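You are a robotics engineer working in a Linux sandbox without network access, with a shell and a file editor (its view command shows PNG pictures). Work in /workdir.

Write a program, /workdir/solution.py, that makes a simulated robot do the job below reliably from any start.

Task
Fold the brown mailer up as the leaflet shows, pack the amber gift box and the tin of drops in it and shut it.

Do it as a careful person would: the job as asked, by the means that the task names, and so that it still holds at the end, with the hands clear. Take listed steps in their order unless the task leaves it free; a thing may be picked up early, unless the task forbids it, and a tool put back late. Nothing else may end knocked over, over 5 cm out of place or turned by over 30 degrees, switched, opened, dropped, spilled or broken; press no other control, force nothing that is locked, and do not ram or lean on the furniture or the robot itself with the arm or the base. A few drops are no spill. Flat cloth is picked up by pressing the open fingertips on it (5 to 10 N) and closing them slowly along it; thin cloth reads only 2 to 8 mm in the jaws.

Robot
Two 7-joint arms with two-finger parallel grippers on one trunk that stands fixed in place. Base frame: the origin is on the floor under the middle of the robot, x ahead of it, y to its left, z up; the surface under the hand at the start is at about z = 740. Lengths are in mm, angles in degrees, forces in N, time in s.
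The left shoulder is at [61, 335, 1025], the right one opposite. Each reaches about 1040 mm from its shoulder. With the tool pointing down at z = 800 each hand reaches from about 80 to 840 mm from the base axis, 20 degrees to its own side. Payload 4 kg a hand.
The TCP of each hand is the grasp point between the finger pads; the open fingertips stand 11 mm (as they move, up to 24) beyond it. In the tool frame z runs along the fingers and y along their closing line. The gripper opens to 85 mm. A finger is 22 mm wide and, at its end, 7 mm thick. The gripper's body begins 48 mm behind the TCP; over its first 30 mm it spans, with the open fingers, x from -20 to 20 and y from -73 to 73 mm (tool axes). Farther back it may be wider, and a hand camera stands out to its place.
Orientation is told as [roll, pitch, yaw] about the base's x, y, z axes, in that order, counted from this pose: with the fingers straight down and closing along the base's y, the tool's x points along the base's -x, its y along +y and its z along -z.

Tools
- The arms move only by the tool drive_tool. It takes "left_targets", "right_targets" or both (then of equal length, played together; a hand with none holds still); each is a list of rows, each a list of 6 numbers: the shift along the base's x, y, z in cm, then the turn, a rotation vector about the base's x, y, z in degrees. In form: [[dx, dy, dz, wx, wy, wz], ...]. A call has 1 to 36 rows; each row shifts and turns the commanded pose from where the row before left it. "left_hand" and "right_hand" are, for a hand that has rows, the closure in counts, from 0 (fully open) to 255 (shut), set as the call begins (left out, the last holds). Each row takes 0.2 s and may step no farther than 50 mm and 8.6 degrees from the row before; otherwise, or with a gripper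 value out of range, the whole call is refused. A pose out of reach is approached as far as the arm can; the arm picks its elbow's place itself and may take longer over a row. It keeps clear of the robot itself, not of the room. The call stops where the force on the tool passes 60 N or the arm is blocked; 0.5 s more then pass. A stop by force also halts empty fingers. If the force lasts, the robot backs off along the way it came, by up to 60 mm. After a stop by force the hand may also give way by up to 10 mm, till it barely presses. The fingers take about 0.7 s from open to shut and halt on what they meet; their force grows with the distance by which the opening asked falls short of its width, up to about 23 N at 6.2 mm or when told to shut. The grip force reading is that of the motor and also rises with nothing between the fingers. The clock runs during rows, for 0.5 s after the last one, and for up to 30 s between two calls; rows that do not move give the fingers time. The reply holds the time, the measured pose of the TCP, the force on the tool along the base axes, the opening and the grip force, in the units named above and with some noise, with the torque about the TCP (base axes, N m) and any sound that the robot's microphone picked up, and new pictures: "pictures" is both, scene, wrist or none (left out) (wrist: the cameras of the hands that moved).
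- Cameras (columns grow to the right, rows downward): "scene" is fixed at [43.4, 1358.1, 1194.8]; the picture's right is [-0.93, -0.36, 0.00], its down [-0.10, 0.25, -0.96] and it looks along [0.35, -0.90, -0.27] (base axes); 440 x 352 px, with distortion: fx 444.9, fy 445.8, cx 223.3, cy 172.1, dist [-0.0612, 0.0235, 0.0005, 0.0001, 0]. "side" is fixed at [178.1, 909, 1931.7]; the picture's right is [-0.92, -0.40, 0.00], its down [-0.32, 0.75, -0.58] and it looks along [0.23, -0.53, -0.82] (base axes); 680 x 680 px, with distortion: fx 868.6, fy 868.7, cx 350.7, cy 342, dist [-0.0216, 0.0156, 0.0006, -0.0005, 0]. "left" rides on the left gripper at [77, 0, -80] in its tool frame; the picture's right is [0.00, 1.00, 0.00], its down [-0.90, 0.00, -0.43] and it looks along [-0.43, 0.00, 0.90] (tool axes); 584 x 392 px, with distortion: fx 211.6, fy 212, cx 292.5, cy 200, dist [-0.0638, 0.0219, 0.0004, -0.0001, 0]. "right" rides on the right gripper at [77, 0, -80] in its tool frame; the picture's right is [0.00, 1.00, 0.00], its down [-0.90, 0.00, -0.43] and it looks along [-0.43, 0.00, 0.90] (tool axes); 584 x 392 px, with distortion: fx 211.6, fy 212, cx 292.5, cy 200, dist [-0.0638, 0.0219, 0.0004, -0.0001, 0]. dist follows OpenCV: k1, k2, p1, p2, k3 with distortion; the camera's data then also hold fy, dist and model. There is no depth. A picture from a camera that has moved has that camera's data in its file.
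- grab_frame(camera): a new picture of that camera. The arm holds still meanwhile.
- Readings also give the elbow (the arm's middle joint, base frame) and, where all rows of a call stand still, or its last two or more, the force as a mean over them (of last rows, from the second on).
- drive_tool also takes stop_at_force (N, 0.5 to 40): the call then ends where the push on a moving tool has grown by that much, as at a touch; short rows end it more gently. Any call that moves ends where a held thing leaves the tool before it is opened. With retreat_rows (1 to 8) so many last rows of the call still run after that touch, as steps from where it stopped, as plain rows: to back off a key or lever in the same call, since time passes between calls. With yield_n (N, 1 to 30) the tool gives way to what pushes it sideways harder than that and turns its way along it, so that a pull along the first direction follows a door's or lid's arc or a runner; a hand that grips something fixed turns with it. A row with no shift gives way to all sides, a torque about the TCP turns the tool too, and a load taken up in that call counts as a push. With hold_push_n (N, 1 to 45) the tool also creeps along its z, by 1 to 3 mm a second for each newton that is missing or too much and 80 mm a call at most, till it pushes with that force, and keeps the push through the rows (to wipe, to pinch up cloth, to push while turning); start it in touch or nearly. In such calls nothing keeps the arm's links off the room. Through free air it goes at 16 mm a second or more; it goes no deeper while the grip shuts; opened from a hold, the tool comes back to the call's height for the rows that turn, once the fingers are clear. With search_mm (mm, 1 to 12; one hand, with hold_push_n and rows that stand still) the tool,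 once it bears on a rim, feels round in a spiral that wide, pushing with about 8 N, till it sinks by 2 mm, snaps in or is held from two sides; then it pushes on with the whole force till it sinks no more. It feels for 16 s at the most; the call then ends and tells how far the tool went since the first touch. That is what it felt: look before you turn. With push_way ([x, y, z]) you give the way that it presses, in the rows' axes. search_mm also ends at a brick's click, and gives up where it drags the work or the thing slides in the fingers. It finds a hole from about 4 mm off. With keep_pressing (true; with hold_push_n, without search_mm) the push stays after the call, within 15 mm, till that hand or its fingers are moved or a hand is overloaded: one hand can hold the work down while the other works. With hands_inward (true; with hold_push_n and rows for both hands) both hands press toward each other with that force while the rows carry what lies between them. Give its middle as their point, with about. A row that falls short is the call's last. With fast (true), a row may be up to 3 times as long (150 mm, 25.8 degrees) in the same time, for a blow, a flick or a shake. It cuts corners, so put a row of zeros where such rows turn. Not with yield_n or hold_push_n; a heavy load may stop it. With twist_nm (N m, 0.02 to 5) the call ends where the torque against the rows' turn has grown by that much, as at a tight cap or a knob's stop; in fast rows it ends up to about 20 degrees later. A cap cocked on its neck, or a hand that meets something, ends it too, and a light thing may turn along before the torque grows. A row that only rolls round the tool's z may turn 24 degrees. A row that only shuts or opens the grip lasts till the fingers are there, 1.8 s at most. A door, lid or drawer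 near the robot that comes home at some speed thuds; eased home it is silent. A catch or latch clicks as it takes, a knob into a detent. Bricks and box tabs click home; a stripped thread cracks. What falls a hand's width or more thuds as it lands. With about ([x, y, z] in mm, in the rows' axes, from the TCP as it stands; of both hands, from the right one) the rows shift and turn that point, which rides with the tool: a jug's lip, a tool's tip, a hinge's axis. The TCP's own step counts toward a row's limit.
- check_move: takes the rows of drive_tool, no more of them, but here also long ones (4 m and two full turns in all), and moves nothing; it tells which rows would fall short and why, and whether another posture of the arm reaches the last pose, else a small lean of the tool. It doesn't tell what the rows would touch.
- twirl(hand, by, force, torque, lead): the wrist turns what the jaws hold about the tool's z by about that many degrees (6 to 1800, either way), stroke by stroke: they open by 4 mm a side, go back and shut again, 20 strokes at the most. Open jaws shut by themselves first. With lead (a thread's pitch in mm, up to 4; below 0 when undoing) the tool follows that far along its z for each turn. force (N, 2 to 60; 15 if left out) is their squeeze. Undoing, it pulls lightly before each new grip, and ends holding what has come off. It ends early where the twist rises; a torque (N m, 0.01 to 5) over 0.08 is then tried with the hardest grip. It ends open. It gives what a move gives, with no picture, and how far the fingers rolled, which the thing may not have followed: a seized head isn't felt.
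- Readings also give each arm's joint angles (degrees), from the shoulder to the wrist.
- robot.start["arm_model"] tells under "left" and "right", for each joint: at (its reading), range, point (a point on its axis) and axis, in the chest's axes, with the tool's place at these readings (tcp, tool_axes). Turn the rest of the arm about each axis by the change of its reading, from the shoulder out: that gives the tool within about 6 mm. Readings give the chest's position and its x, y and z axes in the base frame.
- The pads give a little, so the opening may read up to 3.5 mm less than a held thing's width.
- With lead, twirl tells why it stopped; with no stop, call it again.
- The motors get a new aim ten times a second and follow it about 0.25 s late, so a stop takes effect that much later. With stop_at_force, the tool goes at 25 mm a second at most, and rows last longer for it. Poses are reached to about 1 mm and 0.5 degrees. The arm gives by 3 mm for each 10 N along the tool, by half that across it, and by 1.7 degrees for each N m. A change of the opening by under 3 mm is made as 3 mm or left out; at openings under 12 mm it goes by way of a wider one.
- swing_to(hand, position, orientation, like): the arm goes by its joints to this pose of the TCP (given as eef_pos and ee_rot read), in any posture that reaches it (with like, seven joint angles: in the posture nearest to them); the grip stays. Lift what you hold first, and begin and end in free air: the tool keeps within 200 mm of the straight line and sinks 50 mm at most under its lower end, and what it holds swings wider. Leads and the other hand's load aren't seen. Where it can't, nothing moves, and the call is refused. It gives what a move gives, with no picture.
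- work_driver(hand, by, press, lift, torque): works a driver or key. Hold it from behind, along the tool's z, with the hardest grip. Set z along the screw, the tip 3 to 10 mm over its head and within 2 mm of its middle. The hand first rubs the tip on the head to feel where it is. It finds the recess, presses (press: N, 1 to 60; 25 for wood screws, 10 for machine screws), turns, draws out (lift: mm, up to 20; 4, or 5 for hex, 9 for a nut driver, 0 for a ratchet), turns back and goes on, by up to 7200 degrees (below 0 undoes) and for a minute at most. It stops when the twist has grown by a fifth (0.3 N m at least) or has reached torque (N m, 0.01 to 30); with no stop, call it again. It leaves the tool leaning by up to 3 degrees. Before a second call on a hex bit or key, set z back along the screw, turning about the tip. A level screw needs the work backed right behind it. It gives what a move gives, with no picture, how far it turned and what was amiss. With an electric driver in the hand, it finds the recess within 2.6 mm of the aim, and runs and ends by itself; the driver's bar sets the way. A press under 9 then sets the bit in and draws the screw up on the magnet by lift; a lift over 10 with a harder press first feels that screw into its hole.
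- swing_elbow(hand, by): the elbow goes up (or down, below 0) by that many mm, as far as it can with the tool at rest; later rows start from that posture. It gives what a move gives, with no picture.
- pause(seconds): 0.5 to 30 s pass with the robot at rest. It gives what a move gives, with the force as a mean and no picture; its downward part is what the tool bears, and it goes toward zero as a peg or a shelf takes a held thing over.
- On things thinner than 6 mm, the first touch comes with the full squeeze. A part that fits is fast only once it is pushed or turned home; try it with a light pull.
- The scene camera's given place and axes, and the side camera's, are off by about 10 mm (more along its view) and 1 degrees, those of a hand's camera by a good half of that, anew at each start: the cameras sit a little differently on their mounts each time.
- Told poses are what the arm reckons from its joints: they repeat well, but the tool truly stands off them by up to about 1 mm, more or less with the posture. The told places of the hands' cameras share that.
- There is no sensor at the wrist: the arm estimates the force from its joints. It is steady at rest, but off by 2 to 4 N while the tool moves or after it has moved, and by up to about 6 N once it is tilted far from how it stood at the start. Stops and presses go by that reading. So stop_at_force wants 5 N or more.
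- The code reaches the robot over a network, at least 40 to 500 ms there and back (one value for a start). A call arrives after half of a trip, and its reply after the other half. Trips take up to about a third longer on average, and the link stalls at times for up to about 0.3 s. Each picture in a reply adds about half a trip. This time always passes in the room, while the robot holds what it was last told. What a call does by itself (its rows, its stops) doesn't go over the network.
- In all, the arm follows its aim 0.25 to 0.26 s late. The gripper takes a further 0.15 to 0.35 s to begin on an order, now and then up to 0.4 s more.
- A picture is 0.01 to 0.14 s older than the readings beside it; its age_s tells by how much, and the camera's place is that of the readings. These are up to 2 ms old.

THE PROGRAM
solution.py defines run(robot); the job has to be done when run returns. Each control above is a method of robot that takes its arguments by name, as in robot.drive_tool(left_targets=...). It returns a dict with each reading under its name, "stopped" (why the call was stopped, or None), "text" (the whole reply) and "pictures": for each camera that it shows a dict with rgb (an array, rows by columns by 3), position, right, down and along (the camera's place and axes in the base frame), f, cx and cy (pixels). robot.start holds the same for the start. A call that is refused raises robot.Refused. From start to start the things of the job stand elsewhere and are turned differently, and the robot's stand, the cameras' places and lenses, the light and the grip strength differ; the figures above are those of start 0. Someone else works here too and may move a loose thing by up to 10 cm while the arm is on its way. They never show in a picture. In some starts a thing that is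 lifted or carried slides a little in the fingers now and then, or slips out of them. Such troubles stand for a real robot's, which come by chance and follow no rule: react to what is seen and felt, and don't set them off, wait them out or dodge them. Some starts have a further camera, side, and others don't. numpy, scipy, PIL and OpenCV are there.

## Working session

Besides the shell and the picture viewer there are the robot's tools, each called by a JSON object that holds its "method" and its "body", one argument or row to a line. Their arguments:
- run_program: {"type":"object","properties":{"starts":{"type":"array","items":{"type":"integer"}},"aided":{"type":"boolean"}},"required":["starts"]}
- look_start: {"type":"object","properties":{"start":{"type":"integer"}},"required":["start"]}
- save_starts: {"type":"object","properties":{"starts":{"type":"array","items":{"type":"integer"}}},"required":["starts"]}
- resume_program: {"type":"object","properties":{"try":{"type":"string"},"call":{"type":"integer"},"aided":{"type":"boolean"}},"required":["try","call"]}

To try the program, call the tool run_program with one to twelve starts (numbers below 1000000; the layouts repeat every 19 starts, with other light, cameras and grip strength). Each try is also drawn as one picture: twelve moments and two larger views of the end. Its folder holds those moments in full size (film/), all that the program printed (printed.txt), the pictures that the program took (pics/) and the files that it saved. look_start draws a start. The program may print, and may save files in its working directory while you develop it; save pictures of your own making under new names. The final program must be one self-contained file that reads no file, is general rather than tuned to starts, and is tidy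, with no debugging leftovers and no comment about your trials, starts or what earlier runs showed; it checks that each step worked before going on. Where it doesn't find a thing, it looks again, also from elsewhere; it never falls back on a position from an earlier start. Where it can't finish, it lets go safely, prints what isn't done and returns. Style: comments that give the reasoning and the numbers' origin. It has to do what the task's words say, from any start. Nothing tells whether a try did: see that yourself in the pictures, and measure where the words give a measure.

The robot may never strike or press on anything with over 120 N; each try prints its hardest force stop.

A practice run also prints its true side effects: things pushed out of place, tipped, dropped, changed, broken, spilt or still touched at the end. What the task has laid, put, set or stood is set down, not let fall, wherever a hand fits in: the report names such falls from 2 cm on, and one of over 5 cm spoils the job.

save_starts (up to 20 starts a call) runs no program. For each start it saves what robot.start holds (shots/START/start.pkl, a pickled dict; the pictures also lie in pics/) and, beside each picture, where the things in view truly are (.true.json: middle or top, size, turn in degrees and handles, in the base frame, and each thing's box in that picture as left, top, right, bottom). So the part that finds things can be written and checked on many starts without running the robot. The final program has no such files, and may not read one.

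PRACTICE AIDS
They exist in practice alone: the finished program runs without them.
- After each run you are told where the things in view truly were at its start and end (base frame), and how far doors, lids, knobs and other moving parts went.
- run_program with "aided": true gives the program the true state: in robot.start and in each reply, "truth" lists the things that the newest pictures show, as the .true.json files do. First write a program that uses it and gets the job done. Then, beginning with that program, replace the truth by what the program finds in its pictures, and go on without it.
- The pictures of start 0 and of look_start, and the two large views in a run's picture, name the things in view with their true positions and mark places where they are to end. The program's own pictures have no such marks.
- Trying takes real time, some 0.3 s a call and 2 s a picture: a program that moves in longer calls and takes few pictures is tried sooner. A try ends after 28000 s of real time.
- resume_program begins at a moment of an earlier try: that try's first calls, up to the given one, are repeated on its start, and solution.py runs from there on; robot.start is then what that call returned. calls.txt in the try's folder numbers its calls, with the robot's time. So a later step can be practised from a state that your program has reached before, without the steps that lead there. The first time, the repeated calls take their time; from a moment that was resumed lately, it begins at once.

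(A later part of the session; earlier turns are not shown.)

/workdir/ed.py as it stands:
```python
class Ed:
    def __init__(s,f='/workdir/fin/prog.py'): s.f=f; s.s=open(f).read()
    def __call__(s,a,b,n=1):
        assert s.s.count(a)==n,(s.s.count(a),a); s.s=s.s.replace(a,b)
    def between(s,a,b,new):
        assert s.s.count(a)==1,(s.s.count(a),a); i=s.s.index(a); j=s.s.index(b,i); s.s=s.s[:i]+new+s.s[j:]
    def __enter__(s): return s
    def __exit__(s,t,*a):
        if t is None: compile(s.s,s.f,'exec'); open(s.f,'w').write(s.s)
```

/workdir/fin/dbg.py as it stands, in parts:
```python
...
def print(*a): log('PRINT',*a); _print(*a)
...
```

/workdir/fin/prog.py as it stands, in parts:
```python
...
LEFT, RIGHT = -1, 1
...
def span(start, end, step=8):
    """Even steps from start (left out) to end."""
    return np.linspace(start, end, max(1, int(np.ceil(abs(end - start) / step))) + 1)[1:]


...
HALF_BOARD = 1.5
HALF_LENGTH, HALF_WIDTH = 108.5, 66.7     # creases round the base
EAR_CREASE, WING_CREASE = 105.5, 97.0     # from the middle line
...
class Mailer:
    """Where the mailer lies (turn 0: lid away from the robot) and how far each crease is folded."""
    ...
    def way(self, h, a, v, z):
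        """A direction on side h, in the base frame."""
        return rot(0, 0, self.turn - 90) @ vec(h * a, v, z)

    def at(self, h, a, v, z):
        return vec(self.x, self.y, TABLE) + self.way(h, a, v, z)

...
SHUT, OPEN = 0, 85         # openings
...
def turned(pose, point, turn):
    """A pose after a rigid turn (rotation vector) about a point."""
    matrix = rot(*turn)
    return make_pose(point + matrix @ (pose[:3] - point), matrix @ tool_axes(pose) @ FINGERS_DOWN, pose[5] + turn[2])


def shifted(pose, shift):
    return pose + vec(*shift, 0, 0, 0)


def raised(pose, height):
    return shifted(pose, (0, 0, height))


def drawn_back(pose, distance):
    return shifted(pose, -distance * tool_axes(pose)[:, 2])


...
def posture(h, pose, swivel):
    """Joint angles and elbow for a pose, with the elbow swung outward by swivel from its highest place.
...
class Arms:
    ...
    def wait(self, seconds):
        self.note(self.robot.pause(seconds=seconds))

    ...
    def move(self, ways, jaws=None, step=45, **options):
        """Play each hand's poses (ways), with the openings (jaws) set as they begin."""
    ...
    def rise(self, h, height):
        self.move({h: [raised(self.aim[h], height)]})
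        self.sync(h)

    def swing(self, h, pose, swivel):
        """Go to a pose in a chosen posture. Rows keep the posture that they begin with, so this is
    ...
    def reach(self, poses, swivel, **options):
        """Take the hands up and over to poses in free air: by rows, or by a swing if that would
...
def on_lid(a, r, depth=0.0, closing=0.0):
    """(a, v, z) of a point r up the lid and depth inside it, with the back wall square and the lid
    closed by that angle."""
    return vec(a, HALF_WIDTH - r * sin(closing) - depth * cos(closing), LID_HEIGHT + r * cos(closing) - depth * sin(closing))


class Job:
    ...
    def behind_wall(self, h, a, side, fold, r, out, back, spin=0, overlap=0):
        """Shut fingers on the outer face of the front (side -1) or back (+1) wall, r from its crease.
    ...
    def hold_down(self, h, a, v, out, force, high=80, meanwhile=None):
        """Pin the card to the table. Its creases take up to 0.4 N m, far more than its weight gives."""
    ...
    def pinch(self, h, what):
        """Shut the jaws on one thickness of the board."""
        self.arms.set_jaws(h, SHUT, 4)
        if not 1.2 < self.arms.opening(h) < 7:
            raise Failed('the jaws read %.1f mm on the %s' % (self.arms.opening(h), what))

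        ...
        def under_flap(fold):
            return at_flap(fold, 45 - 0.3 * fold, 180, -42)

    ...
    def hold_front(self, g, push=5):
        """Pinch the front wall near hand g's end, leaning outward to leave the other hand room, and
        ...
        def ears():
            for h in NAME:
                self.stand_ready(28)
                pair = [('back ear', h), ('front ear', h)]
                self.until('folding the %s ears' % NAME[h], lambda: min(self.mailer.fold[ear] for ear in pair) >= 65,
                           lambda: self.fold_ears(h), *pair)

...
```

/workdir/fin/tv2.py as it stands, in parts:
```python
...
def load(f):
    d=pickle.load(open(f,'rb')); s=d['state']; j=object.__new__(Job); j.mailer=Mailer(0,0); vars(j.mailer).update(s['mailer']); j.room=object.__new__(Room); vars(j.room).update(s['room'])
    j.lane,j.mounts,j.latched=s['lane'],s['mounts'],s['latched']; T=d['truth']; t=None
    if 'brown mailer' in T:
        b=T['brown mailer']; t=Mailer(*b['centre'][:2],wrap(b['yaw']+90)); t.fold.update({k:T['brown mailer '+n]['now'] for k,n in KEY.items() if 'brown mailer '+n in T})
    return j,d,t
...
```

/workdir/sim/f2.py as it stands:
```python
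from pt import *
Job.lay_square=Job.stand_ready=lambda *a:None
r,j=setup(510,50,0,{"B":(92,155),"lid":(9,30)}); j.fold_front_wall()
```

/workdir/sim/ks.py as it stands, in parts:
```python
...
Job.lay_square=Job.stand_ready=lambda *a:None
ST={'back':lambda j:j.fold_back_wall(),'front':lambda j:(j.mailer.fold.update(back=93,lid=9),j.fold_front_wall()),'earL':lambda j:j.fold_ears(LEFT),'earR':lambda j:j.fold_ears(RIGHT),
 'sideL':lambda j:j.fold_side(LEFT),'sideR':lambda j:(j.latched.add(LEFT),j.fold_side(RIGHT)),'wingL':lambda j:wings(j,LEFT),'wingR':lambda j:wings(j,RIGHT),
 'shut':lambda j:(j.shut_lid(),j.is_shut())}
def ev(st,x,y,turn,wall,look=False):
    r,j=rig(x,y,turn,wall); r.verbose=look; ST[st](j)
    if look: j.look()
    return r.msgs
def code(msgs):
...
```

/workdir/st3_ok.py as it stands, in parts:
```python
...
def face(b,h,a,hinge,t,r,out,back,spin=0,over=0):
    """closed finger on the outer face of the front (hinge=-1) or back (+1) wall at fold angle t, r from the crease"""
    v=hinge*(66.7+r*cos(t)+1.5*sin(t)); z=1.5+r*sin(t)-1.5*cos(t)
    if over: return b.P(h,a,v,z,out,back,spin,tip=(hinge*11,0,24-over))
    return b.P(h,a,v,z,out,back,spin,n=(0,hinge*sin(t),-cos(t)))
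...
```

```bash
cd /workdir; diff <(sed -n '/def fold_side/,/---- the lid/p' fin/prog032.py) <(sed -n '/def fold_side/,/---- the lid/p' fin/prog.py); diff <(sed -n '/^class Arms/,/the job/p' fin/prog032.py) <(sed -n '/^class Arms/,/the job/p' fin/prog.py); ./sm '032_start46' 4 5
```

```text
46c46,48
<             arms.move({h: [behind_lid(58, 220), behind_lid(58)] + [behind_lid(f) for f in span(58, 90.5)]})
---
>             # The fingers meet the lid 92 mm over its own crease, which is bent too.
>             square = 87 + 92 / 160 * np.clip(m.fold['lid'], 5, 12)
>             arms.move({h: [behind_lid(58, 220), behind_lid(58)] + [behind_lid(f) for f in span(58, square)]})
107a108,112
>         # Rows let an elbow sink outward bit by bit; on the right that would end at the windbreak.
>         sunk = posture(RIGHT, self.aim[RIGHT], swivel)[1][2] - self.reply['right_elbow'][2]
>         if sunk > 20:
>             with contextlib.suppress(self.robot.Refused):
>                 self.note(self.robot.swing_elbow(hand='right', by=float(sunk)))
== /workdir/runs/032_start46
=== step 4 side walls call 147
154 [429] fold_side:1123 @532,41,-1  
156 [432] fold_side:1125  Lo=9 Lt=5 Li=4 R13
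157 [434] fold_side:1126  LFe=88 LBe=88 Lo=84 R13
158 [435] fold_side:1128 @529,41,-1 F=88 R10
159 [438] fold_side:1130  LFe=85 Lt=1 Li=1 R10
160 [441] fold_side:1135  B=86 LBe=82 R10
163 [454] fold_side:1140  LFe=89 LBe=89 Lt=5 Li=4 
164 [455] fold_side:1141  Lo=79 R9
165 [457] fold_side:1142  Lo=89 R9
166 [458] fold_side:1146  Lt=14 Li=12 R9
167 [459] fold_side:1146  Lt=32 R9
168 [460] fold_side:1146  Lt=58 R9
169 [461] fold_side:1146  Lt=80 R9
170 [462] fold_side:1146  Lt=89 Li=22 R9
171 [464] fold_side:1146  Lt=93 Li=32 R9
172 [466] fold_side:1148  Lt=97 Li=46 R9
173 [467] fold_side:1149  Li=56  STOP stopped in row 3 (left hand): the held thing left the tool; the commanded pose is now the measured one
175 [470] fold_side:1150  Lt=92 Li=71 
176 [471] fold_side:1152 @529,44,-1 Lt=71 Li=109 
177 [474] fold_side:1155  Lt=79 Li=100 
180 [479] fold_side:1160  Lt=94 Li=86 L23 HEARD click, click
182 [481] fold_side:1166 @528,41,-1  
   [-0.2  1.3 -0.3] RFe=87(82) 
193 [511] fold_side:1123 @533,41,-1  
195 [513] fold_side:1125 @530,42,-1 Ro=9 Rt=5 Ri=4 L14
196 [516] fold_side:1126  RFe=89 RBe=89 Ro=85 L13
198 [519] fold_side:1130  lid=7 RFe=85 Rt=1 Ri=1 
200 [529] fold_side:1140  RFe=89 Rt=5 Ri=4 L9
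201 [530] fold_side:1141  Ro=79 L9
202 [532] fold_side:1142  Ro=89 L9
203 [533] fold_side:1146  Rt=14 Ri=12 L9
204 [534] fold_side:1146  Rt=32 L9
205 [535] fold_side:1146  Rt=58 L9
206 [536] fold_side:1146  Rt=80 L9
207 [537] fold_side:1146  Rt=99 L9
208 [538] fold_side:1146  Ri=23 L9
209 [540] fold_side:1148  Ri=41 L9
210 [542] fold_side:1149  Ri=55  STOP stopped in row 3 (right hand): the held thing left the tool; the commanded pose is now the measured on
212 [545] fold_side:1150  Rt=88 Ri=76 L10
213 [546] fold_side:1152  Rt=72 Ri=108 
214 [549] fold_side:1155  Rt=80 Ri=99 L9
215 [550] fold_side:1156   L9 HEARD click, click
217 [554] fold_side:1160  Rt=94 Ri=85 R22
   [-0.1  1.  -0.2] 
=== step 5 packing the gift box call 223
```

```bash
cd /workdir; for s in 40 46 49 52; do echo == $s; grep -E "lid=|=== step" runs/032_start$s/log.txt | sed 's/cpu.*//; s/ w[-0-9.]*\/[-0-9.]*//' | cut -c1-120; done; python3 - <<'EOF'
import pickle,glob
for d in sorted(glob.glob('/workdir/runs/032_start4[06]')+glob.glob('/workdir/runs/038_start[78]2')):
    print(d)
    for f in sorted(glob.glob(d+'/v*.pkl')):
        v=pickle.load(open(f,'rb')); T=v['truth']
        g=lambda n:T.get('brown mailer '+n,{}).get('now',float('nan'))
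        print('  ',f[-8:-4],v['where'],'B%.1f lid%.1f F%.1f Rw%.1f'%(g('back wall'),g('lid'),g('front wall'),g('right lid wing')))
EOF
```

```text
== 40
=== step 0 finding the blank call 0
=== step 1 laying it square call 5
=== step 2 front and back walls call 57
64 [128] lift_lid:976  lid=6 R32
71 [142] fold_back_wall:1002 @444,45,-8 B=22 lid=9 R31
94 [202] fold_back_wall:1006  lid=21 R36
95 [204] fold_back_wall:1009 @442,46,-9 B=142 lid=11 LBe=-7 RBe=-7 L30 R33
109 [242] fold_front_wall:1040 @519,39,-2 B=68 lid=8 RBe=-10 
=== step 3 ears call 135
=== step 4 side walls call 165
=== step 5 packing the gift box call 240
=== step 6 packing the tin call 254
=== step 7 wings call 268
277 [641] fold_wing:1220  lid=1 R11
279 [650] fold_wing:1221 @533,38,1 lid=-9 tuck=-12 Lw=145 L13 R13
281 [663] fold_wing:1223 @536,37,0 lid=-1 Lw=90 R9
298 [703] fold_wing:1221 @532,36,-3 lid=-9 tuck=-10 Rw=145 L12
300 [716] fold_wing:1223 @535,37,-1 lid=-2 Rw=90 
=== step 8 shutting the lid call 306
315 [748] crease_tuck:1241  lid=1 L12
316 [751] crease_tuck:1242  lid=-7 tuck=98 L12
318 [758] crease_tuck:1244  lid=2 tuck=54 L13
326 [772] shut_lid:1277  lid=72 tuck=128 Rw=89 
330 [783] shut_lid:1287  lid=91 tuck=89 
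   SEE True [ 0.1 -1.1 -0.2] ?lid=91(91) ?tuck=89(89) 
   SEE True [-1.1 -1.  -0.1] ?lid=91(91) 
== 46
=== step 0 finding the blank call 0
=== step 1 laying it square call 5
=== step 2 front and back walls call 39
46 [107] lift_lid:976  lid=6 R31
53 [122] fold_back_wall:1002 @422,44,-7 B=22 lid=8 R30
76 [181] fold_back_wall:1006  lid=19 R35
77 [184] fold_back_wall:1009  B=141 lid=10 LBe=-6 RBe=-6 L30 R35
=== step 3 ears call 117
=== step 4 side walls call 147
198 [519] fold_side:1130  lid=7 RFe=85 Rt=1 Ri=1 
=== step 5 packing the gift box call 223
=== step 6 packing the tin call 251
=== step 7 wings call 265
274 [685] fold_wing:1220  lid=1 R12
276 [694] fold_wing:1221 @526,42,1 lid=-8 tuck=-10 Lw=145 L11 R10
278 [708] fold_wing:1223 @530,40,-1 lid=-1 Lw=90 
295 [748] fold_wing:1221 @525,40,-3 lid=-11 tuck=-11 Rw=145 L12 R13
297 [761] fold_wing:1223 @529,41,-1 lid=-2 Rw=90 
=== step 8 shutting the lid call 303
313 [800] crease_tuck:1242  lid=-7 tuck=97 L10
315 [807] crease_tuck:1244  lid=2 tuck=54 L9
318 [814] shut_lid:1273  lid=4 tuck=118 L9
323 [822] shut_lid:1277  lid=71 tuck=127 Rw=89 
327 [833] shut_lid:1287  lid=91 tuck=89 Lw=89 
   SEE True [0.5 1.  0.1] ?lid=91(91) ?tuck=89(89) 
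   SEE True [-0.  -0.7  0.2] ?lid=91(91) 
== 49
=== step 0 finding the blank call 0
=== step 1 laying it square call 5
=== step 2 front and back walls call 17
24 [65] lift_lid:976  lid=6 R29
54 [149] fold_back_wall:1006  lid=20 R37
55 [152] fold_back_wall:1009  B=141 lid=10 LBe=-6 RBe=-6 L32 R36
=== step 3 ears call 101
=== step 4 side walls call 131
181 [532] fold_side:1130  lid=7 RFe=85 Rt=1 Ri=1 L14
=== step 5 packing the gift box call 215
=== step 6 packing the tin call 232
=== step 7 wings call 261
270 [737] fold_wing:1220  lid=1 R11
272 [747] fold_wing:1221 @519,43,3 lid=-8 tuck=-13 Lw=145 L12 R14
274 [761] fold_wing:1223 @521,43,1 lid=-3 Lw=90 R11
291 [807] fold_wing:1221 @520,44,-1 lid=-9 tuck=-12 Rw=144 L15 R9
293 [821] fold_wing:1223 @522,45,1 lid=-3 Rw=90 L14
=== step 8 shutting the lid call 299
308 [862] crease_tuck:1241  lid=-0 L16
309 [866] crease_tuck:1242  lid=-6 tuck=97 L13
311 [874] crease_tuck:1244 @523,42,1 lid=1 tuck=54 L13
315 [884] shut_lid:1274  lid=5 tuck=132 L13
319 [892] shut_lid:1277 @526,41,1 lid=72 tuck=127 Lw=89 Rw=89 
323 [904] shut_lid:1287  lid=91 tuck=89 
   SEE True [1.1 0.5 0. ] ?lid=91(91) ?tuck=89(89) 
   SEE True [-1.6 -1.5 -0.1] ?lid=91(91) 
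== 52
=== step 0 finding the blank call 0
=== step 1 laying it square call 5
=== step 2 front and back walls call 17
24 [53] lift_lid:976  lid=4 R32
30 [62] lift_lid:976  B=28 lid=22 Lw=10 R31
31 [66] lift_lid:977  B=6 lid=6 Lw=1 R32
42 [87] fold_back_wall:1006  lid=17 R35
43 [90] fold_back_wall:1009  B=142 lid=8 LBe=-7 RBe=-7 L32 R35
=== step 3 ears call 83
=== step 4 side walls call 113
=== step 5 packing the gift box call 188
=== step 6 packing the tin call 206
=== step 7 wings call 220
229 [541] fold_wing:1220  lid=1 R10
231 [550] fold_wing:1221 @509,43,3 lid=-9 tuck=-10 Lw=145 L12 R9
233 [563] fold_wing:1223 @513,42,1 lid=-1 Lw=90 
250 [601] fold_wing:1221 @509,40,-1 lid=-10 tuck=-8 Rw=145 L12
252 [614] fold_wing:1223 @513,41,1 lid=-2 Rw=90 L11
=== step 8 shutting the lid call 258
267 [647] crease_tuck:1241  lid=1 L13
268 [650] crease_tuck:1242  lid=-7 tuck=97 L12
270 [658] crease_tuck:1244  lid=1 tuck=54 L12
274 [665] shut_lid:1274  lid=5 tuck=129 L11
278 [672] shut_lid:1277  lid=72 tuck=125 Rw=89 
282 [682] shut_lid:1287  lid=91 tuck=89 Lw=89 
   SEE True [-1.6 -1.3  0.5] ?lid=91(91) ?tuck=89(89) 
   SEE True [-0.7 -2.3  0.6] ?lid=91(91) 
/workdir/runs/032_start40
   v003 survey:699 B-0.0 lid0.0 F0.0 Rw0.0
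   v004 survey:699 B-0.0 lid0.0 F0.0 Rw0.0
   v005 survey:699 B-0.0 lid0.0 F0.0 Rw0.0
   v008 pick:785 B-0.0 lid0.0 F0.0 Rw0.0
   v009 pick:785 B-0.0 lid0.0 F0.0 Rw0.0
   v020 make_room:836 B-0.0 lid0.0 F0.0 Rw0.0
   v023 pick:785 B-0.0 lid0.0 F0.0 Rw0.0
   v024 pick:785 B-0.0 lid0.0 F0.0 Rw0.0
   v033 make_room:836 B-0.0 lid0.0 F0.0 Rw0.0
   v039 square_up:952 B-0.0 lid-0.0 F0.0 Rw0.0
   v045 square_up:952 B0.0 lid0.0 F-0.1 Rw0.1
   v051 square_up:952 B0.0 lid0.0 F0.0 Rw0.1
   v057 square_up:952 B0.0 lid0.0 F0.0 Rw0.1
   v066 lift_lid:979 B-0.0 lid6.2 F0.0 Rw0.1
   v081 fold_until:741 B21.7 lid9.3 F0.0 Rw0.0
   v099 fold_until:741 B91.8 lid11.3 F0.1 Rw0.0
   v105 square_up:952 B91.8 lid10.4 F0.1 Rw0.0
   v115 fold_front_wall:1047 B72.1 lid8.5 F0.0 Rw0.0
   v120 fold_until:741 B72.1 lid8.5 F0.0 Rw0.0
   v130 fold_front_wall:1047 B71.8 lid8.4 F19.5 Rw0.0
   v135 fold_until:741 B72.0 lid8.4 F84.5 Rw0.0
   v150 ears:1323 B76.2 lid8.4 F79.0 Rw0.0
   v165 ears:1323 B76.4 lid8.4 F79.5 Rw-0.4
   v204 sides:1329 B86.2 lid8.4 F89.0 Rw-0.4
   v240 sides:1329 B88.0 lid7.3 F88.8 Rw-1.5
   v243 pick:785 B88.9 lid7.3 F88.8 Rw-1.5
   v244 pick:785 B88.9 lid7.3 F88.8 Rw-1.5
   v253 pack:883 B88.9 lid7.3 F88.9 Rw-1.5
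   v254 pack:889 B88.9 lid7.3 F88.9 Rw-1.5
   v257 pick:785 B88.9 lid7.3 F88.9 Rw-1.5
   v258 pick:785 B88.9 lid7.3 F88.9 Rw-1.5
   v267 pack:883 B89.0 lid7.1 F89.1 Rw-1.4
   v268 pack:889 B89.0 lid7.1 F89.1 Rw-1.4
   v287 fold_until:741 B89.7 lid-1.4 F88.9 Rw-1.4
   v306 fold_until:741 B89.1 lid-1.5 F88.8 Rw86.1
   v336 run:1429 B91.1 lid91.0 F89.3 Rw89.1
   v338 is_shut:1299 B91.1 lid91.0 F89.3 Rw89.1
/workdir/runs/032_start46
   v003 survey:699 B-0.0 lidnan F0.0 Rw0.0
   v004 survey:699 B-0.0 lid-0.0 F0.0 Rw0.0
   v005 survey:699 B-0.0 lid-0.0 F0.0 Rw0.0
   v008 pick:785 B-0.0 lid-0.0 F0.0 Rw0.0
   v009 pick:785 B-0.0 lid-0.0 F0.0 Rw0.0
   v020 make_room:836 B-0.0 lid-0.0 F0.0 Rw0.0
   v023 pick:785 B-0.0 lid-0.0 F0.0 Rw0.0
   v024 pick:785 B-0.0 lid-0.0 F0.0 Rw0.0
   v033 make_room:836 B-0.0 lid-0.0 F0.0 Rw0.0
   v039 square_up:952 B-0.0 lid-0.0 F0.0 Rw0.0
   v048 lift_lid:979 B-0.0 lid5.5 F0.0 Rw0.0
   v063 fold_until:741 B22.5 lid8.4 F0.0 Rw-0.0
   v081 fold_until:741 B92.0 lid10.3 F0.0 Rw-0.0
   v087 square_up:952 B92.0 lid9.3 F0.0 Rw-0.0
   v097 fold_front_wall:1047 B72.9 lid7.6 F0.0 Rw-0.0
   v102 fold_until:741 B72.9 lid7.6 F0.0 Rw-0.0
   v112 fold_front_wall:1047 B73.0 lid7.5 F21.4 Rw-0.0
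   v117 fold_until:741 B73.3 lid7.5 F86.0 Rw-0.0
   v132 ears:1323 B77.0 lid7.5 F80.4 Rw-0.0
   v147 ears:1323 B77.1 lid7.5 F80.4 Rw-0.6
   v186 sides:1329 B86.0 lid7.5 F89.2 Rw-0.6
   v223 sides:1329 B88.2 lid7.1 F88.8 Rw-1.4
   v226 pick:785 B89.1 lid7.1 F88.8 Rw-1.4
   v227 pick:785 B89.1 lid7.1 F88.8 Rw-1.4
   v235 pack:899 B89.1 lid7.1 F88.8 Rw-1.4
   v236 pack:883 B89.1 lid7.1 F88.8 Rw-1.4
   v237 pack:892 B89.1 lid7.1 F88.8 Rw-1.4
   v240 pick:785 B89.1 lid7.1 F88.8 Rw-1.4
   v241 pick:785 B89.1 lid7.1 F88.8 Rw-1.4
   v250 pack:883 B89.1 lid7.1 F88.9 Rw-1.4
   v251 pack:889 B89.1 lid7.1 F88.9 Rw-1.4
   v254 pick:785 B89.1 lid7.1 F88.9 Rw-1.4
   v255 pick:785 B89.1 lid7.1 F88.9 Rw-1.4
   v264 pack:883 B89.2 lid6.2 F89.0 Rw-1.4
   v265 pack:889 B89.2 lid6.2 F89.0 Rw-1.4
   v284 fold_until:741 B89.2 lid-1.0 F88.9 Rw-1.4
   v303 fold_until:741 B90.0 lid-1.4 F89.0 Rw86.1
   v333 run:1429 B91.1 lid90.9 F89.2 Rw89.1
   v335 is_shut:1299 B91.1 lid90.9 F89.2 Rw89.1
/workdir/runs/038_start72
   v003 survey:712 B-0.0 lid0.0 F0.0 Rw0.0
   v004 survey:712 B-0.0 lid0.0 F0.0 Rw0.0
   v005 survey:712 B-0.0 lid0.0 F0.0 Rw0.0
   v008 pick:798 B-0.0 lid0.0 F0.0 Rw0.0
   v009 pick:798 B-0.0 lid0.0 F0.0 Rw0.0
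   v018 make_room:849 B-0.0 lid0.0 F0.0 Rw0.0
   v024 square_up:967 B-0.0 lid0.0 F0.0 Rw0.1
   v030 square_up:967 B-0.0 lid0.0 F0.0 Rw0.1
   v036 square_up:967 B-0.0 lid0.0 F0.0 Rw0.1
   v044 grab_view:688 B-0.0 lid9.7 F0.0 Rw0.1
   v059 fold_until:754 B95.2 lid15.4 F0.0 Rw0.1
   v065 square_up:967 B95.2 lid14.4 F0.0 Rw0.1
   v085 fold_until:754 B78.2 lid11.9 F82.1 Rw-0.6
   v101 ears:1348 B74.9 lid11.9 F77.4 Rw-0.6
   v117 ears:1348 B75.9 lid11.9 F76.8 Rw-1.1
   v156 sides:1354 B86.1 lid10.8 F88.6 Rw-1.1
   v186 sides:1354 B88.1 lid10.3 F88.8 Rw-1.4
   v220 sides:1354 B88.0 lid10.2 F88.2 Rw-1.2
   v253 sides:1354 B88.6 lid10.2 F88.3 Rw-1.2
/workdir/runs/038_start82
   v003 survey:712 B-0.0 lidnan F0.0 Rw0.0
   v004 survey:712 B-0.0 lidnan F0.0 Rw0.0
   v005 survey:712 B-0.0 lidnan F0.0 Rw0.0
   v008 pick:798 B-0.0 lid0.0 F0.0 Rw0.0
   v009 pick:798 B-0.0 lid0.0 F0.0 Rw0.0
   v018 make_room:849 B-0.0 lid0.0 F0.0 Rw0.0
   v024 square_up:967 B-0.0 lid0.0 F0.0 Rw0.0
   v030 square_up:967 B-0.0 lid0.0 F0.0 Rw0.0
   v038 grab_view:688 B-0.0 lid10.0 F0.0 Rw0.0
   v054 fold_until:754 B93.9 lid16.2 F0.0 Rw0.0
   v060 square_up:967 B93.9 lid15.0 F0.0 Rw0.0
   v080 fold_until:754 B75.8 lid11.0 F82.9 Rw-1.0
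   v096 ears:1348 B74.2 lid11.2 F77.6 Rw-1.0
   v112 ears:1348 B76.4 lid11.3 F77.5 Rw-1.4
   v151 sides:1354 B86.0 lid11.1 F88.6 Rw-1.3
   v184 sides:1354 B88.0 lid11.1 F88.7 Rw-1.3
   v217 sides:1354 B87.8 lid11.0 F88.4 Rw-1.2
   v250 sides:1354 B88.3 lid11.0 F88.2 Rw-1.1
```

```bash
cd /workdir; ./sm '038_*' 2 4 | grep -v "^   \[" | cut -c1-110
```

```text
== /workdir/runs/038_start57
=== step 2 front and back walls call 31
38 [79] lift_lid:1003  lid=9 R32
43 [87] fold_back_wall:1029 @403,51,0 lid=13 L12 R30
44 [92] fold_back_wall:1030  B=19 R30
49 [102] fold_back_wall:1034  lid=27 R34
50 [105] fold_back_wall:1037  B=142 lid=15 LBe=-7 RBe=-7 L32 R37
51 [112] fold_back_wall:1038/pause  B=154 LBe=-50 RBe=-50 L13 R37
52 [118] fold_back_wall:1039  B=94 LBe=-22 RBe=-22 R37
59 [130] drag:956 @486,51,-1  L12 R13
65 [137] drag:956 @508,49,0  L11 R11
71 [149] fold_front_wall:1073  B=87 
73 [153] fold_front_wall:1075 @518,51,-1 B=69 lid=7 RBe=-6 
75 [156] fold_front_wall:1077 @517,53,-3 B=74 lid=10 RBe=-11 
78 [162] fold_front_wall:1080/swing @520,53,-3  
79 [164] hold_down:621  LBe=-14 
80 [165] hold_down:622  F=14 RBe=-16 R12
81 [166] hold_down:623 @523,54,-3 F=18 R38
82 [170] fold_front_wall:1082  F=137 LFe=-4 RFe=-4 R34
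83 [177] fold_front_wall:1083/pause  LFe=-7 RFe=-7 R34
84 [179] fold_front_wall:1084  F=81 LFe=-1 RFe=-1 R35
=== step 3 ears call 87
96 [216] fold_ears:1117  LBe=82 R33
100 [241] fold_ears:1117  F=76 LFe=81 R31
112 [280] fold_ears:1117  RBe=82 L31
116 [302] fold_ears:1117  RFe=81 L31
=== step 4 side walls call 119
== /workdir/runs/038_start60
=== step 2 front and back walls call 46
53 [115] lift_lid:1003  lid=10 R32
58 [122] fold_back_wall:1029  lid=14 R30
59 [126] fold_back_wall:1030 @431,45,-3 B=13 lid=12 R32
64 [137] fold_back_wall:1034  lid=29 R36
65 [139] fold_back_wall:1037  B=141 lid=16 LBe=-6 RBe=-6 L32 R36
66 [147] fold_back_wall:1038/pause  B=154 LBe=-50 RBe=-50 L14 R36
67 [153] fold_back_wall:1039  B=94 LBe=-21 RBe=-21 R36
74 [165] drag:956 @497,44,-3  L14
80 [178] fold_front_wall:1073  B=89 
82 [182] fold_front_wall:1075 @506,46,-3 B=68 lid=9 RBe=-6 
84 [184] fold_front_wall:1077  B=76 lid=11 RBe=-10 
88 [193] hold_down:621  LBe=-13 
89 [194] hold_down:622 @510,48,-5 F=14 RBe=-15 R13
90 [196] hold_down:623  F=20 R38
91 [199] fold_front_wall:1082 @513,51,-6 F=138 LFe=-4 RFe=-4 L13 R34
92 [206] fold_front_wall:1083/pause  LFe=-8 RFe=-8 L11 R34
93 [208] fold_front_wall:1084  F=81 LFe=-1 RFe=-1 R34
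=== step 3 ears call 96
105 [244] fold_ears:1117  LBe=82 R31
109 [267] fold_ears:1117  F=76 LFe=82 R32
120 [303] fold_ears:1117  RBe=82 L30
124 [326] fold_ears:1117  RFe=82 L30
=== step 4 side walls call 127
== /workdir/runs/038_start66
=== step 2 front and back walls call 44
51 [108] lift_lid:1003  lid=10 R31
56 [117] fold_back_wall:1029 @422,50,-1 lid=13 L10 R27
57 [122] fold_back_wall:1030  B=19 R30
62 [133] fold_back_wall:1034  lid=29 R35
63 [135] fold_back_wall:1037  B=142 lid=16 LBe=-7 RBe=-7 L30 R35
64 [143] fold_back_wall:1038/pause  B=154 LBe=-50 RBe=-50 L13 R35
65 [149] fold_back_wall:1039  B=94 LBe=-22 RBe=-22 R35
72 [161] drag:956 @497,47,-1  L13 R12
78 [175] fold_front_wall:1073  B=89 
80 [179] fold_front_wall:1075 @507,48,-2 B=68 lid=8 RBe=-6 
82 [183] fold_front_wall:1077  B=76 lid=11 RBe=-12 
86 [192] hold_down:621  LBe=-13 
87 [193] hold_down:622 @511,50,-3 F=13 LBe=-16 RBe=-15 R12
88 [195] hold_down:623  F=16 R36
89 [198] fold_front_wall:1082 @515,53,-5 F=11 R35
98 [220] drag:956 @510,45,0  R10
106 [238] fold_front_wall:1075 @514,44,0 B=69 lid=8 RBe=-7 
108 [242] fold_front_wall:1077  B=72 RBe=-12 
112 [251] hold_down:621  LBe=-13 
113 [252] hold_down:622 @516,47,-1 F=24 lid=11 LBe=-16 RBe=-15 R9
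115 [258] fold_front_wall:1082 @520,49,-1 F=140 LFe=-8 RFe=-8 L14 R34
116 [265] fold_front_wall:1083/pause  LFe=-13 RFe=-13 L12 R34
117 [268] fold_front_wall:1084  F=83 LFe=-1 RFe=-1 R35
=== step 3 ears call 120
129 [307] fold_ears:1117  B=75 LBe=82 R32
133 [332] fold_ears:1117  F=77 LFe=82 R32
144 [369] fold_ears:1117  RBe=82 L31
148 [391] fold_ears:1117  RFe=82 L32
=== step 4 side walls call 151
== /workdir/runs/038_start72
=== step 2 front and back walls call 36
43 [103] lift_lid:1003  lid=10 R32
48 [112] fold_back_wall:1029  lid=13 R29
49 [117] fold_back_wall:1030 @452,47,-4 B=19 R30
54 [128] fold_back_wall:1034  lid=28 R35
55 [131] fold_back_wall:1037  B=142 lid=15 LBe=-7 RBe=-7 L34 R37
56 [139] fold_back_wall:1038/pause  B=155 LBe=-54 RBe=-54 L13 R37
57 [146] fold_back_wall:1039  B=95 LBe=-25 RBe=-25 R37
63 [156] drag:956 @504,44,-2  L14 R12
69 [171] fold_front_wall:1073  B=91 
71 [176] fold_front_wall:1075 @511,45,-2 B=69 lid=9 RBe=-6 
73 [179] fold_front_wall:1077  B=76 lid=12 RBe=-10 
77 [188] hold_down:621  LBe=-15 
78 [189] hold_down:622 @516,47,-3 F=15 LBe=-18 RBe=-17 R11
79 [192] hold_down:623  F=20 R37
80 [196] fold_front_wall:1082  F=139 LFe=-7 RFe=-7 L14 R34
81 [202] fold_front_wall:1083/pause  LFe=-11 RFe=-11 L13 R34
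82 [205] fold_front_wall:1084  F=82 LFe=-1 RFe=-1 R35
=== step 3 ears call 85
94 [243] fold_ears:1117  LBe=81 R31
98 [268] fold_ears:1117  F=77 LFe=82 R32
110 [309] fold_ears:1117  RBe=82 L31
114 [333] fold_ears:1117  RFe=82 L30
=== step 4 side walls call 117
== /workdir/runs/038_start82
=== step 2 front and back walls call 30
37 [81] lift_lid:1003  lid=10 R32
42 [90] fold_back_wall:1029  lid=14 L10 R30
43 [95] fold_back_wall:1030  B=13 R32
48 [106] fold_back_wall:1034  lid=29 R37
49 [108] fold_back_wall:1037  B=141 lid=16 LBe=-6 RBe=-6 L31 R36
50 [116] fold_back_wall:1038/pause  B=154 LBe=-49 RBe=-49 L12 R36
51 [122] fold_back_wall:1039  B=94 LBe=-21 RBe=-21 R37
58 [134] drag:956 @504,45,-1  L12 R12
64 [148] fold_front_wall:1073  B=89 
66 [154] fold_front_wall:1075 @510,47,-1 B=69 lid=8 RBe=-6 
68 [156] fold_front_wall:1077  B=74 RBe=-10 
72 [165] hold_down:621  LBe=-12 
73 [166] hold_down:622 @514,49,-2 F=15 RBe=-15 R14
74 [168] hold_down:623  F=22 lid=11 LBe=-16 R37
75 [172] fold_front_wall:1082  F=140 LFe=-8 RFe=-8 L13 R35
76 [179] fold_front_wall:1083/pause  LFe=-14 RFe=-14 L10 R35
77 [181] fold_front_wall:1084  F=83 LFe=-1 RFe=-1 R35
=== step 3 ears call 80
89 [219] fold_ears:1117  LBe=82 R31
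93 [243] fold_ears:1117  F=78 LFe=82 R31
103 [274] fold_ears:1115/swing @517,51,-3  L31
105 [282] fold_ears:1117  RBe=82 L31
109 [305] fold_ears:1117  RFe=83 L31
=== step 4 side walls call 112
```

```bash
cd /workdir; cat > /tmp/e3.py <<'EOF'
import sys; sys.path.insert(0,'/workdir')
from ed import Ed
with Ed() as e:
    e('''    def travel(self, h, a, v, z, jaws):''','''    def on_wing(self, h, back, lid, wing=0, away=0, r=72, out=45):
        """Jaws on a wing, r up the lid, or drawn back from there by away; the creases folded that far."""
        m = self.mailer
        across = m.way(RIGHT, 1, 0, 0)
        pose = drawn_back(self.pose(h, *on_lid(WING_CREASE + 27, r), out, 0, 90), away)
        pose = turned(pose, m.at(h, *on_lid(WING_CREASE, 0)), (0, 0, -h * wing))
        pose = turned(pose, m.at(h, *on_lid(0, 0)), lid * across)
        return turned(pose, m.at(h, 0, HALF_WIDTH, HALF_BOARD), (back - 90) * across)

    def travel(self, h, a, v, z, jaws):''')
    e("{'back': 92, 'lid': 9, ('back ear', LEFT): -22","{'back': 94, 'lid': 15, ('back ear', LEFT): -22")
    e.between("        across, upright = m.way(RIGHT, 1, 0, 0), m.fold['back']","    # ---- ears and side walls",'''        upright = max(71, m.fold['back'])

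        def rocked(wall, away=0):
            """The back crease gives down to 70 and the lid's to 8; from there the mailer rocks, on the
            tips of the back ears. The hand is low and far over, which keeps it within reach."""
            pose = self.on_wing(RIGHT, max(70, wall), np.interp(wall, [70, upright], [8, m.fold['lid']]), 0, away, 50, 58)
            return turned(pose, m.at(RIGHT, 0, HALF_WIDTH + 10, 0), m.way(RIGHT, min(0, wall - 70), 0, 0))

        def on_wall(fold, away=0):
            """The fingers' flank under the wall's edge, then their tip on its face. The mailer gives way by 6 mm."""
            out, back = np.interp(fold, [32, 80], [5, 20]), np.interp(fold, [32, 80], [-33, -15])
            r, overlap = (54, 0) if fold > 100 else (68.6, np.interp(fold, [32, 60, 100], [22, 19, 14]))
            pose = self.behind_wall(LEFT, np.interp(fold, [32, 70], [20, 42]), -1, fold, r, out, back, overlap=overlap)
            return shifted(pose, m.way(LEFT, 0, 6 - away, 0))

        self.holder = RIGHT
        arms.move({RIGHT: [self.pose(RIGHT, 230, 0, 230, 10, spin=40)], LEFT: [self.pose(LEFT, 120, -90, 170, 0, -10, 10)]},
                  {LEFT: SHUT, RIGHT: 50}, fast=True)
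        arms.swing(RIGHT, rocked(upright, 90), 12)
        arms.swing(LEFT, raised(on_wall(32, 34), 90), 40)
        arms.move({RIGHT: [rocked(upright)]})
        self.pinch(RIGHT, 'wing')
        arms.move({RIGHT: [rocked(wall) for wall in span(upright, 51, 5)]})
        arms.move({LEFT: [on_wall(32, 34), on_wall(32)]})
        arms.move({RIGHT: [rocked(wall) for wall in span(51, 61, 4)]})
        arms.move({RIGHT: [rocked(61)] * 3 + [rocked(61, 80)]}, {RIGHT: 26})
        arms.move({RIGHT: [self.pose(RIGHT, 200, 0, 190, 25, spin=45)]}, {RIGHT: SHUT}, fast=True)
        arms.swing(RIGHT, self.pose(RIGHT, 110, 0, 160, 25), 33)
        self.hold_down(RIGHT, -8, 24, 25, 35)
        arms.move({LEFT: [on_wall(f) for f in span(32, 156)]})
        arms.wait(6)
        arms.move({LEFT: [on_wall(f) for f in span(156, 72, 14)] + [raised(on_wall(72, 15), 70)]})
        arms.rise(RIGHT, 80)
        m.fold.update({'front': 84, 'back': 75, 'lid': 11, ('front ear', LEFT): -5, ('front ear', RIGHT): -5})

''')
    e('''    def fold_side(self, h):''','''    def straighten_lid(self, h):
        """Stand the back wall square, and bend the kink out of the lid's crease: leaning forward by 5
        degrees, the wings are in the side walls' way. Half of a bend the other way stays."""
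        arms, fold = self.arms, self.mailer.fold
        back, lid = fold['back'], fold['lid']
        over = -abs(lid) - 6
        self.travel(h, 270, 0, 210, 50)
        arms.swing(h, self.on_wing(h, back, lid, away=90), 20)
        arms.move({h: [self.on_wing(h, back, lid)]})
        self.pinch(h, 'wing')
        arms.move({h: [self.on_wing(h, 88, f) for f in (lid, *span(lid, over, 5))]})
        arms.wait(4)
        arms.move({h: [self.on_wing(h, 88, f) for f in span(over, 0, 5)]})
        arms.move({h: [self.on_wing(h, 88, 0)] * 3 + [self.on_wing(h, 88, 0, away=80)]}, {h: 22})
        self.travel(h, 260, 0, 200, SHUT)
        fold.update(back=88, lid=0)

    def fold_side(self, h):''')
    e.between("        clear = self.pose(h, 280, -10, 170, 35, 0, 180)","        # The flap rests near 45 now.",'''        m.fold['front'] = 88
        arms.move({h: [under_flap(f) for f in span(88, 36, 13)] + [self.pose(h, 280, -10, 170, 35, 0, 180)]})
        if not self.latched:
            self.straighten_lid(h)
''')
    e.between("        crease, flat = self.mailer.at(h, *on_lid(WING_CREASE, 0))","        self.hold_front(-h)",'''
        def on_wing(fold, away=0):
            return self.on_wing(h, 90, 0, fold, away)

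''')
EOF
python3 /tmp/e3.py; cd sim; sed -i "s/back=93,lid=9/back=94,lid=15/; s/'sideL':lambda j:j.fold_side(LEFT)/'sideL':lambda j:(j.mailer.fold.update(back=76,lid=11),j.fold_side(LEFT))/" ks.py; python3 - <<'EOF'
from ks import *
for st in ('front','sideL'):
 for t in (-4,0,4):
  for x in (490,510,535): print(st,t,'  ',x,*['%d:%-13s'%(y,code(ev(st,x,y,t,-530))) for y in(30,45,60,76)])
print(ev('sideL',510,45,0,-530))
EOF
cd ..; ./mkd 0 4 '038_start82' 4
```

```text
front -4    490 30:l4r7w5        45:l4r7w-5       60:F8l4r7w-14    76:F21l4r7w-23  
front -4    510 30:l4r7w58       45:l4r7w50       60:l4r7w40       76:F12l4r7w28   
front -4    535 30:r7w60         45:l4r7w69       60:l4r7w78       76:l4r7w87      
front 0    490 30:r7w57         45:l4r7w66       60:l4r7w75       76:F4l4r7w84    
front 0    510 30:r7w60         45:l4r7w68       60:l4r7w77       76:l4r7w86      
front 0    535 30:w62           45:w71           60:l4w80         76:l4w89        
front 4    490 30:w61           45:w69           60:l4w78         76:l4w87        
front 4    510 30:w63           45:w71           60:w80           76:l4w89        
front 4    535 30:r4w66         45:r4w74         60:r4w83         76:r4           
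sideL -4    490 30:.             45:l7            60:l7            76:l7           
sideL -4    510 30:.             45:l7            60:l7            76:l7           
sideL -4    535 30:l7            45:l7            60:l7            76:l7           
sideL 0    490 30:.             45:.             60:.             76:l7           
sideL 0    510 30:.             45:.             60:.             76:l7           
sideL 0    535 30:.             45:.             60:.             76:l7           
sideL 4    490 30:.             45:.             60:.             76:.            
sideL 4    510 30:.             45:.             60:.             76:.            
sideL 4    535 30:.             45:.             60:.             76:.            
[]
resume at call 112
```

```bash
cd /workdir/sim; python3 - <<'EOF'
from ks import *
for a in ((494,60,-4),(510,45,0)): print(ev('front',*a,-530))
print(ev('sideL',510,60,-4,-530))
m=Mailer(494,60,-4); j=object.__new__(Job); j.mailer=m
for out in (45,50,58):
  for spin in (90,):
    for sw in (5,12,20,27):
        for (b,l) in ((95,16),(51,8)):
            q,e=posture(RIGHT,j.on_wing(RIGHT,b,l,0,90 if b>90 else 0,50,out),sw); print(out,sw,b,np.round(q),np.round(e[1]),end=' | ')
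        print()
EOF
```

```text
['fold_front_wall:1076  !! r j7=172 sw13..13 ; wall 73', 'fold_front_wall:1077  !! l j4=143 sw42..42', 'fold_front_wall:1078  !! r j7=175 sw21..40 ; wall -5', 'fold_front_wall:1080  !! wall 31', 'fold_front_wall:1081  !! l FAR7/0 j4 sw49..67', 'fold_front_wall:1083  !! wall 83', 'fold_front_wall:1087  !! l j4=143 sw67..76']
['fold_front_wall:1076  !! wall 68', 'fold_front_wall:1078  !! r j7=170 sw15..17 ; wall 79', 'fold_front_wall:1081  !! l j4=139 sw44..45']
['fold_side:1187  !! l j7=172 sw31..31', 'fold_side:1188  !! l j7=171 sw23..31']
45 5 95 [-12.  26. -11. 124. -79.  41. 165.] -374.0 | 45 5 51 [ -0.  67.  -5.  51. -43.  87.  83.] -338.0 | 
45 12 95 [-23.  27. -26. 124. -75.  34. 163.] -411.0 | 45 12 51 [ -3.  68. -13.  51. -37.  84.  80.] -357.0 | 
45 20 95 [-33.  30. -40. 124. -69.  27. 158.] -452.0 | 45 20 51 [ -6.  68. -22.  51. -30.  82.  77.] -378.0 | 
45 27 95 [-40.  34. -50. 124. -61.  21. 151.] -487.0 | 45 27 51 [ -9.  70. -29.  51. -23.  81.  74.] -395.0 | 
50 5 95 [-15.  30. -10. 123. -80.  47. 172.] -391.0 | 50 5 51 [ -2.  67.  -5.  56. -48.  84.  88.] -350.0 | 
50 12 95 [-25.  32. -23. 123. -77.  41. 170.] -427.0 | 50 12 51 [ -5.  67. -13.  56. -41.  82.  85.] -371.0 | 
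50 20 95 [-34.  34. -36. 123. -72.  33. 166.] -468.0 | 50 20 51 [ -9.  68. -22.  56. -34.  79.  81.] -393.0 | 
50 27 95 [-41.  38. -46. 123. -67.  27. 162.] -503.0 | 50 27 51 [-11.  70. -29.  56. -27.  77.  78.] -412.0 | 
58 5 95 [-19.  38.  -8. 121. -80.  57. 179.] -420.0 | 58 5 51 [ -5.  67.  -5.  62. -55.  82.  95.] -368.0 | 
58 12 95 [-27.  39. -19. 121. -77.  50. 177.] -455.0 | 58 12 51 [ -8.  68. -13.  62. -49.  79.  92.] -390.0 | 
58 20 95 [-35.  42. -31. 121. -73.  42. 175.] -495.0 | 58 20 51 [-12.  69. -21.  62. -42.  75.  89.] -415.0 | 
58 27 95 [-41.  45. -40. 121. -68.  36. 171.] -529.0 | 58 27 51 [-15.  70. -29.  62. -35.  73.  86.] -436.0 | 
```

```bash
cd /workdir; cat > /tmp/e3.py <<'EOF'
import sys; sys.path.insert(0,'/workdir')
from ed import Ed
with Ed() as e:
    e("wing=0, away=0, r=72, out=45):","wing=0, away=0, r=72):")
    e("WING_CREASE + 27, r), out, 0, 90), away)","WING_CREASE + 27, r), 45, 0, 90), away)")
    e(", 0, away, 50, 58)",", away=away, r=48)")
    e("The hand is low and far over, which keeps it within reach.","Higher up the wing, the hand would be out of reach.")
    e("rocked(upright, 90), 12)","rocked(upright, 90), 14)")
EOF
python3 /tmp/e3.py; cd sim; python3 - <<'EOF'
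from ks import *
for st in ('front',):
 for t in (-4,0,4):
  for x in (494,510,526): print(st,t,'  ',x,*['%d:%-13s'%(y,code(ev(st,x,y,t,-530))) for y in(30,45,60,76)])
print(ev('front',526,45,4,-530))
EOF
cd ..; ./mkd 0 4 '038_start82' 4
```

```text
front -4    494 30:l4w82         45:l4r7          60:F7l4r7        76:F19l4r7      
front -4    510 30:l4w86         45:l4            60:l4            76:F12l4        
front -4    526 30:.             45:l4            60:l4            76:l4           
front 0    494 30:w89           45:l4            60:l4            76:l4           
front 0    510 30:.             45:l4            60:l4            76:l4           
front 0    526 30:.             45:.             60:l4r4          76:l4r4         
front 4    494 30:.             45:.             60:l4            76:l4           
front 4    510 30:r4            45:r4            60:r4            76:l4r4         
front 4    526 30:F16r4r6r7i    45:F16r4r6r7i    60:F13r4r6i      76:F14l4r4i     
['fold_front_wall:1080  !! r FAR16/2 j4 sw-39..15 ; r inward -39', 'fold_front_wall:1082  !! r j4=15 sw-54..-50 ; r inward -54', 'fold_front_wall:1083  !! r j6=117 sw-54..-52 ; r inward -54', 'fold_front_wall:1084  !! r j7=174 sw-60..-47 ; r inward -60']
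resume at call 112
```

```bash
cd /workdir; cat > /tmp/e3.py <<'EOF'
import sys; sys.path.insert(0,'/workdir')
from ed import Ed
with Ed() as e:
    e("wing=0, away=0, r=72):","wing=0, away=0, r=72, out=45):")
    e("WING_CREASE + 27, r), 45, 0, 90), away)","WING_CREASE + 27, r), out, 0, 90), away)")
    e("np.interp(wall, [70, upright], [8, m.fold['lid']]), away=away, r=48)","8, away=away, r=50, out=56)")
    e("Higher up the wing, the hand would be out of reach.","Low on the wing and far over, the hand stays within reach.")
    e("upright = max(71, m.fold['back'])","upright = min(92, m.fold['back'])")
    e("{LEFT: SHUT, RIGHT: 50}, fast=True)\n        arms.swing(RIGHT, rocked(upright, 90), 14)","{LEFT: SHUT, RIGHT: 60}, fast=True)\n        arms.swing(RIGHT, rocked(upright, 90), 13)")
EOF
python3 /tmp/e3.py; cd sim; python3 - <<'EOF'
from ks import *
for st in ('front',):
 for t in (-4,0,4):
  for x in (494,510,526): print(st,t,'  ',x,*['%d:%-13s'%(y,code(ev(st,x,y,t,-530))) for y in(30,45,60,76)])
print(ev('front',494,60,-4,-530))
EOF
cd ..; ./mkd 0 4 '038_start82' 4
```

```text
front -4    494 30:l4w63         45:l4w71         60:F7l4w79       76:F19l4w88     
front -4    510 30:l4w64         45:l4w73         60:l4w81         76:F12l4w90     
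front -4    526 30:w66           45:l4w74         60:l4w82         76:l4           
front 0    494 30:w66           45:l4w74         60:l4w82         76:l4           
front 0    510 30:w68           45:l4w76         60:l4w84         76:l4           
front 0    526 30:w69           45:w77           60:l4w86         76:l4           
front 4    494 30:w71           45:w79           60:l4w87         76:l4           
front 4    510 30:w72           45:w80           60:w89           76:l4           
front 4    526 30:r4w74         45:r4w82         60:r4            76:l4r4         
['fold_front_wall:1076  !! wall 79', 'fold_front_wall:1077  !! l j4=143 sw42..42', 'fold_front_wall:1078  !! wall 88', 'fold_front_wall:1081  !! l FAR7/0 j4 sw49..67', 'fold_front_wall:1087  !! l j4=143 sw67..76']
resume at call 112
```

```bash
cd /workdir; cat > /tmp/e3.py <<'EOF'
import sys; sys.path.insert(0,'/workdir')
from ed import Ed
with Ed() as e:
    e("np.interp(fold, [32, 80], [5, 20])","np.interp(fold, [32, 80], [1, 20])")
    e("np.interp(fold, [32, 70], [20, 42])","np.interp(fold, [32, 70], [15, 42])")
EOF
python3 /tmp/e3.py; cd sim; python3 - <<'EOF'
from ks import *
for st in ('front',):
 for t in (-4,0,4):
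  for x in (494,510,526): print(st,t,'  ',x,*['%d:%-13s'%(y,code(ev(st,x,y,t,-530))) for y in(30,45,60,76)])
EOF
sed -i 's/"B":(92,155),"lid":(9,30)/"B":(92,155),"lid":(12,35)/' f2.py; python3 f2.py | tail -8; cd ..; ./mkd 0 4 '038_start82' 2
```

```text
front -4    494 30:w63           45:l4w71         60:l4w79         76:l4w88        
front -4    510 30:w64           45:w73           60:l4w81         76:l4w90        
front -4    526 30:w66           45:w74           60:l4w82         76:l4           
front 0    494 30:w66           45:w74           60:w82           76:l4           
front 0    510 30:w68           45:w76           60:w84           76:l4           
front 0    526 30:w69           45:w77           60:w86           76:.            
front 4    494 30:w71           45:w79           60:w87           76:.            
front 4    510 30:w72           45:w80           60:w89           76:.            
front 4    526 30:r4w74         45:r4w82         60:r4            76:r4           
fold_front_wall:1084 517,49,0  | F~L:padm:0
fold_front_wall:1085 517,49,0  | F~L:padm:0
hold_down:630 517,49,0  | F~L:padm:0 F~L:padp:0
hold_down:631 517,49,0 F=28 | F~L:padp:5 F~L:padm:8
press_down:525 517,50,0  | F~L:padp:2 F~L:padm:3
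fold_front_wall:1087 518,50,0 F=139 B=80 LFe=-7 RFe=-7 | F~L:padm:7 LFe~Lo:72 RFe~Ro:73 LFe~base:126 RFe~base:126 !! NEAR 0mm L:couplerm/R:cam row14 x1
fold_front_wall:1088 519,51,0  | LFe~base:126 RFe~base:126 LFe~Lo:72 RFe~Ro:73
fold_front_wall:1089 519,51,0 F=80 LFe=-1 RFe=-1 | LFe~base:107 RFe~base:107 LFe~Lo:56 RFe~Ro:57
resume at call 30
```

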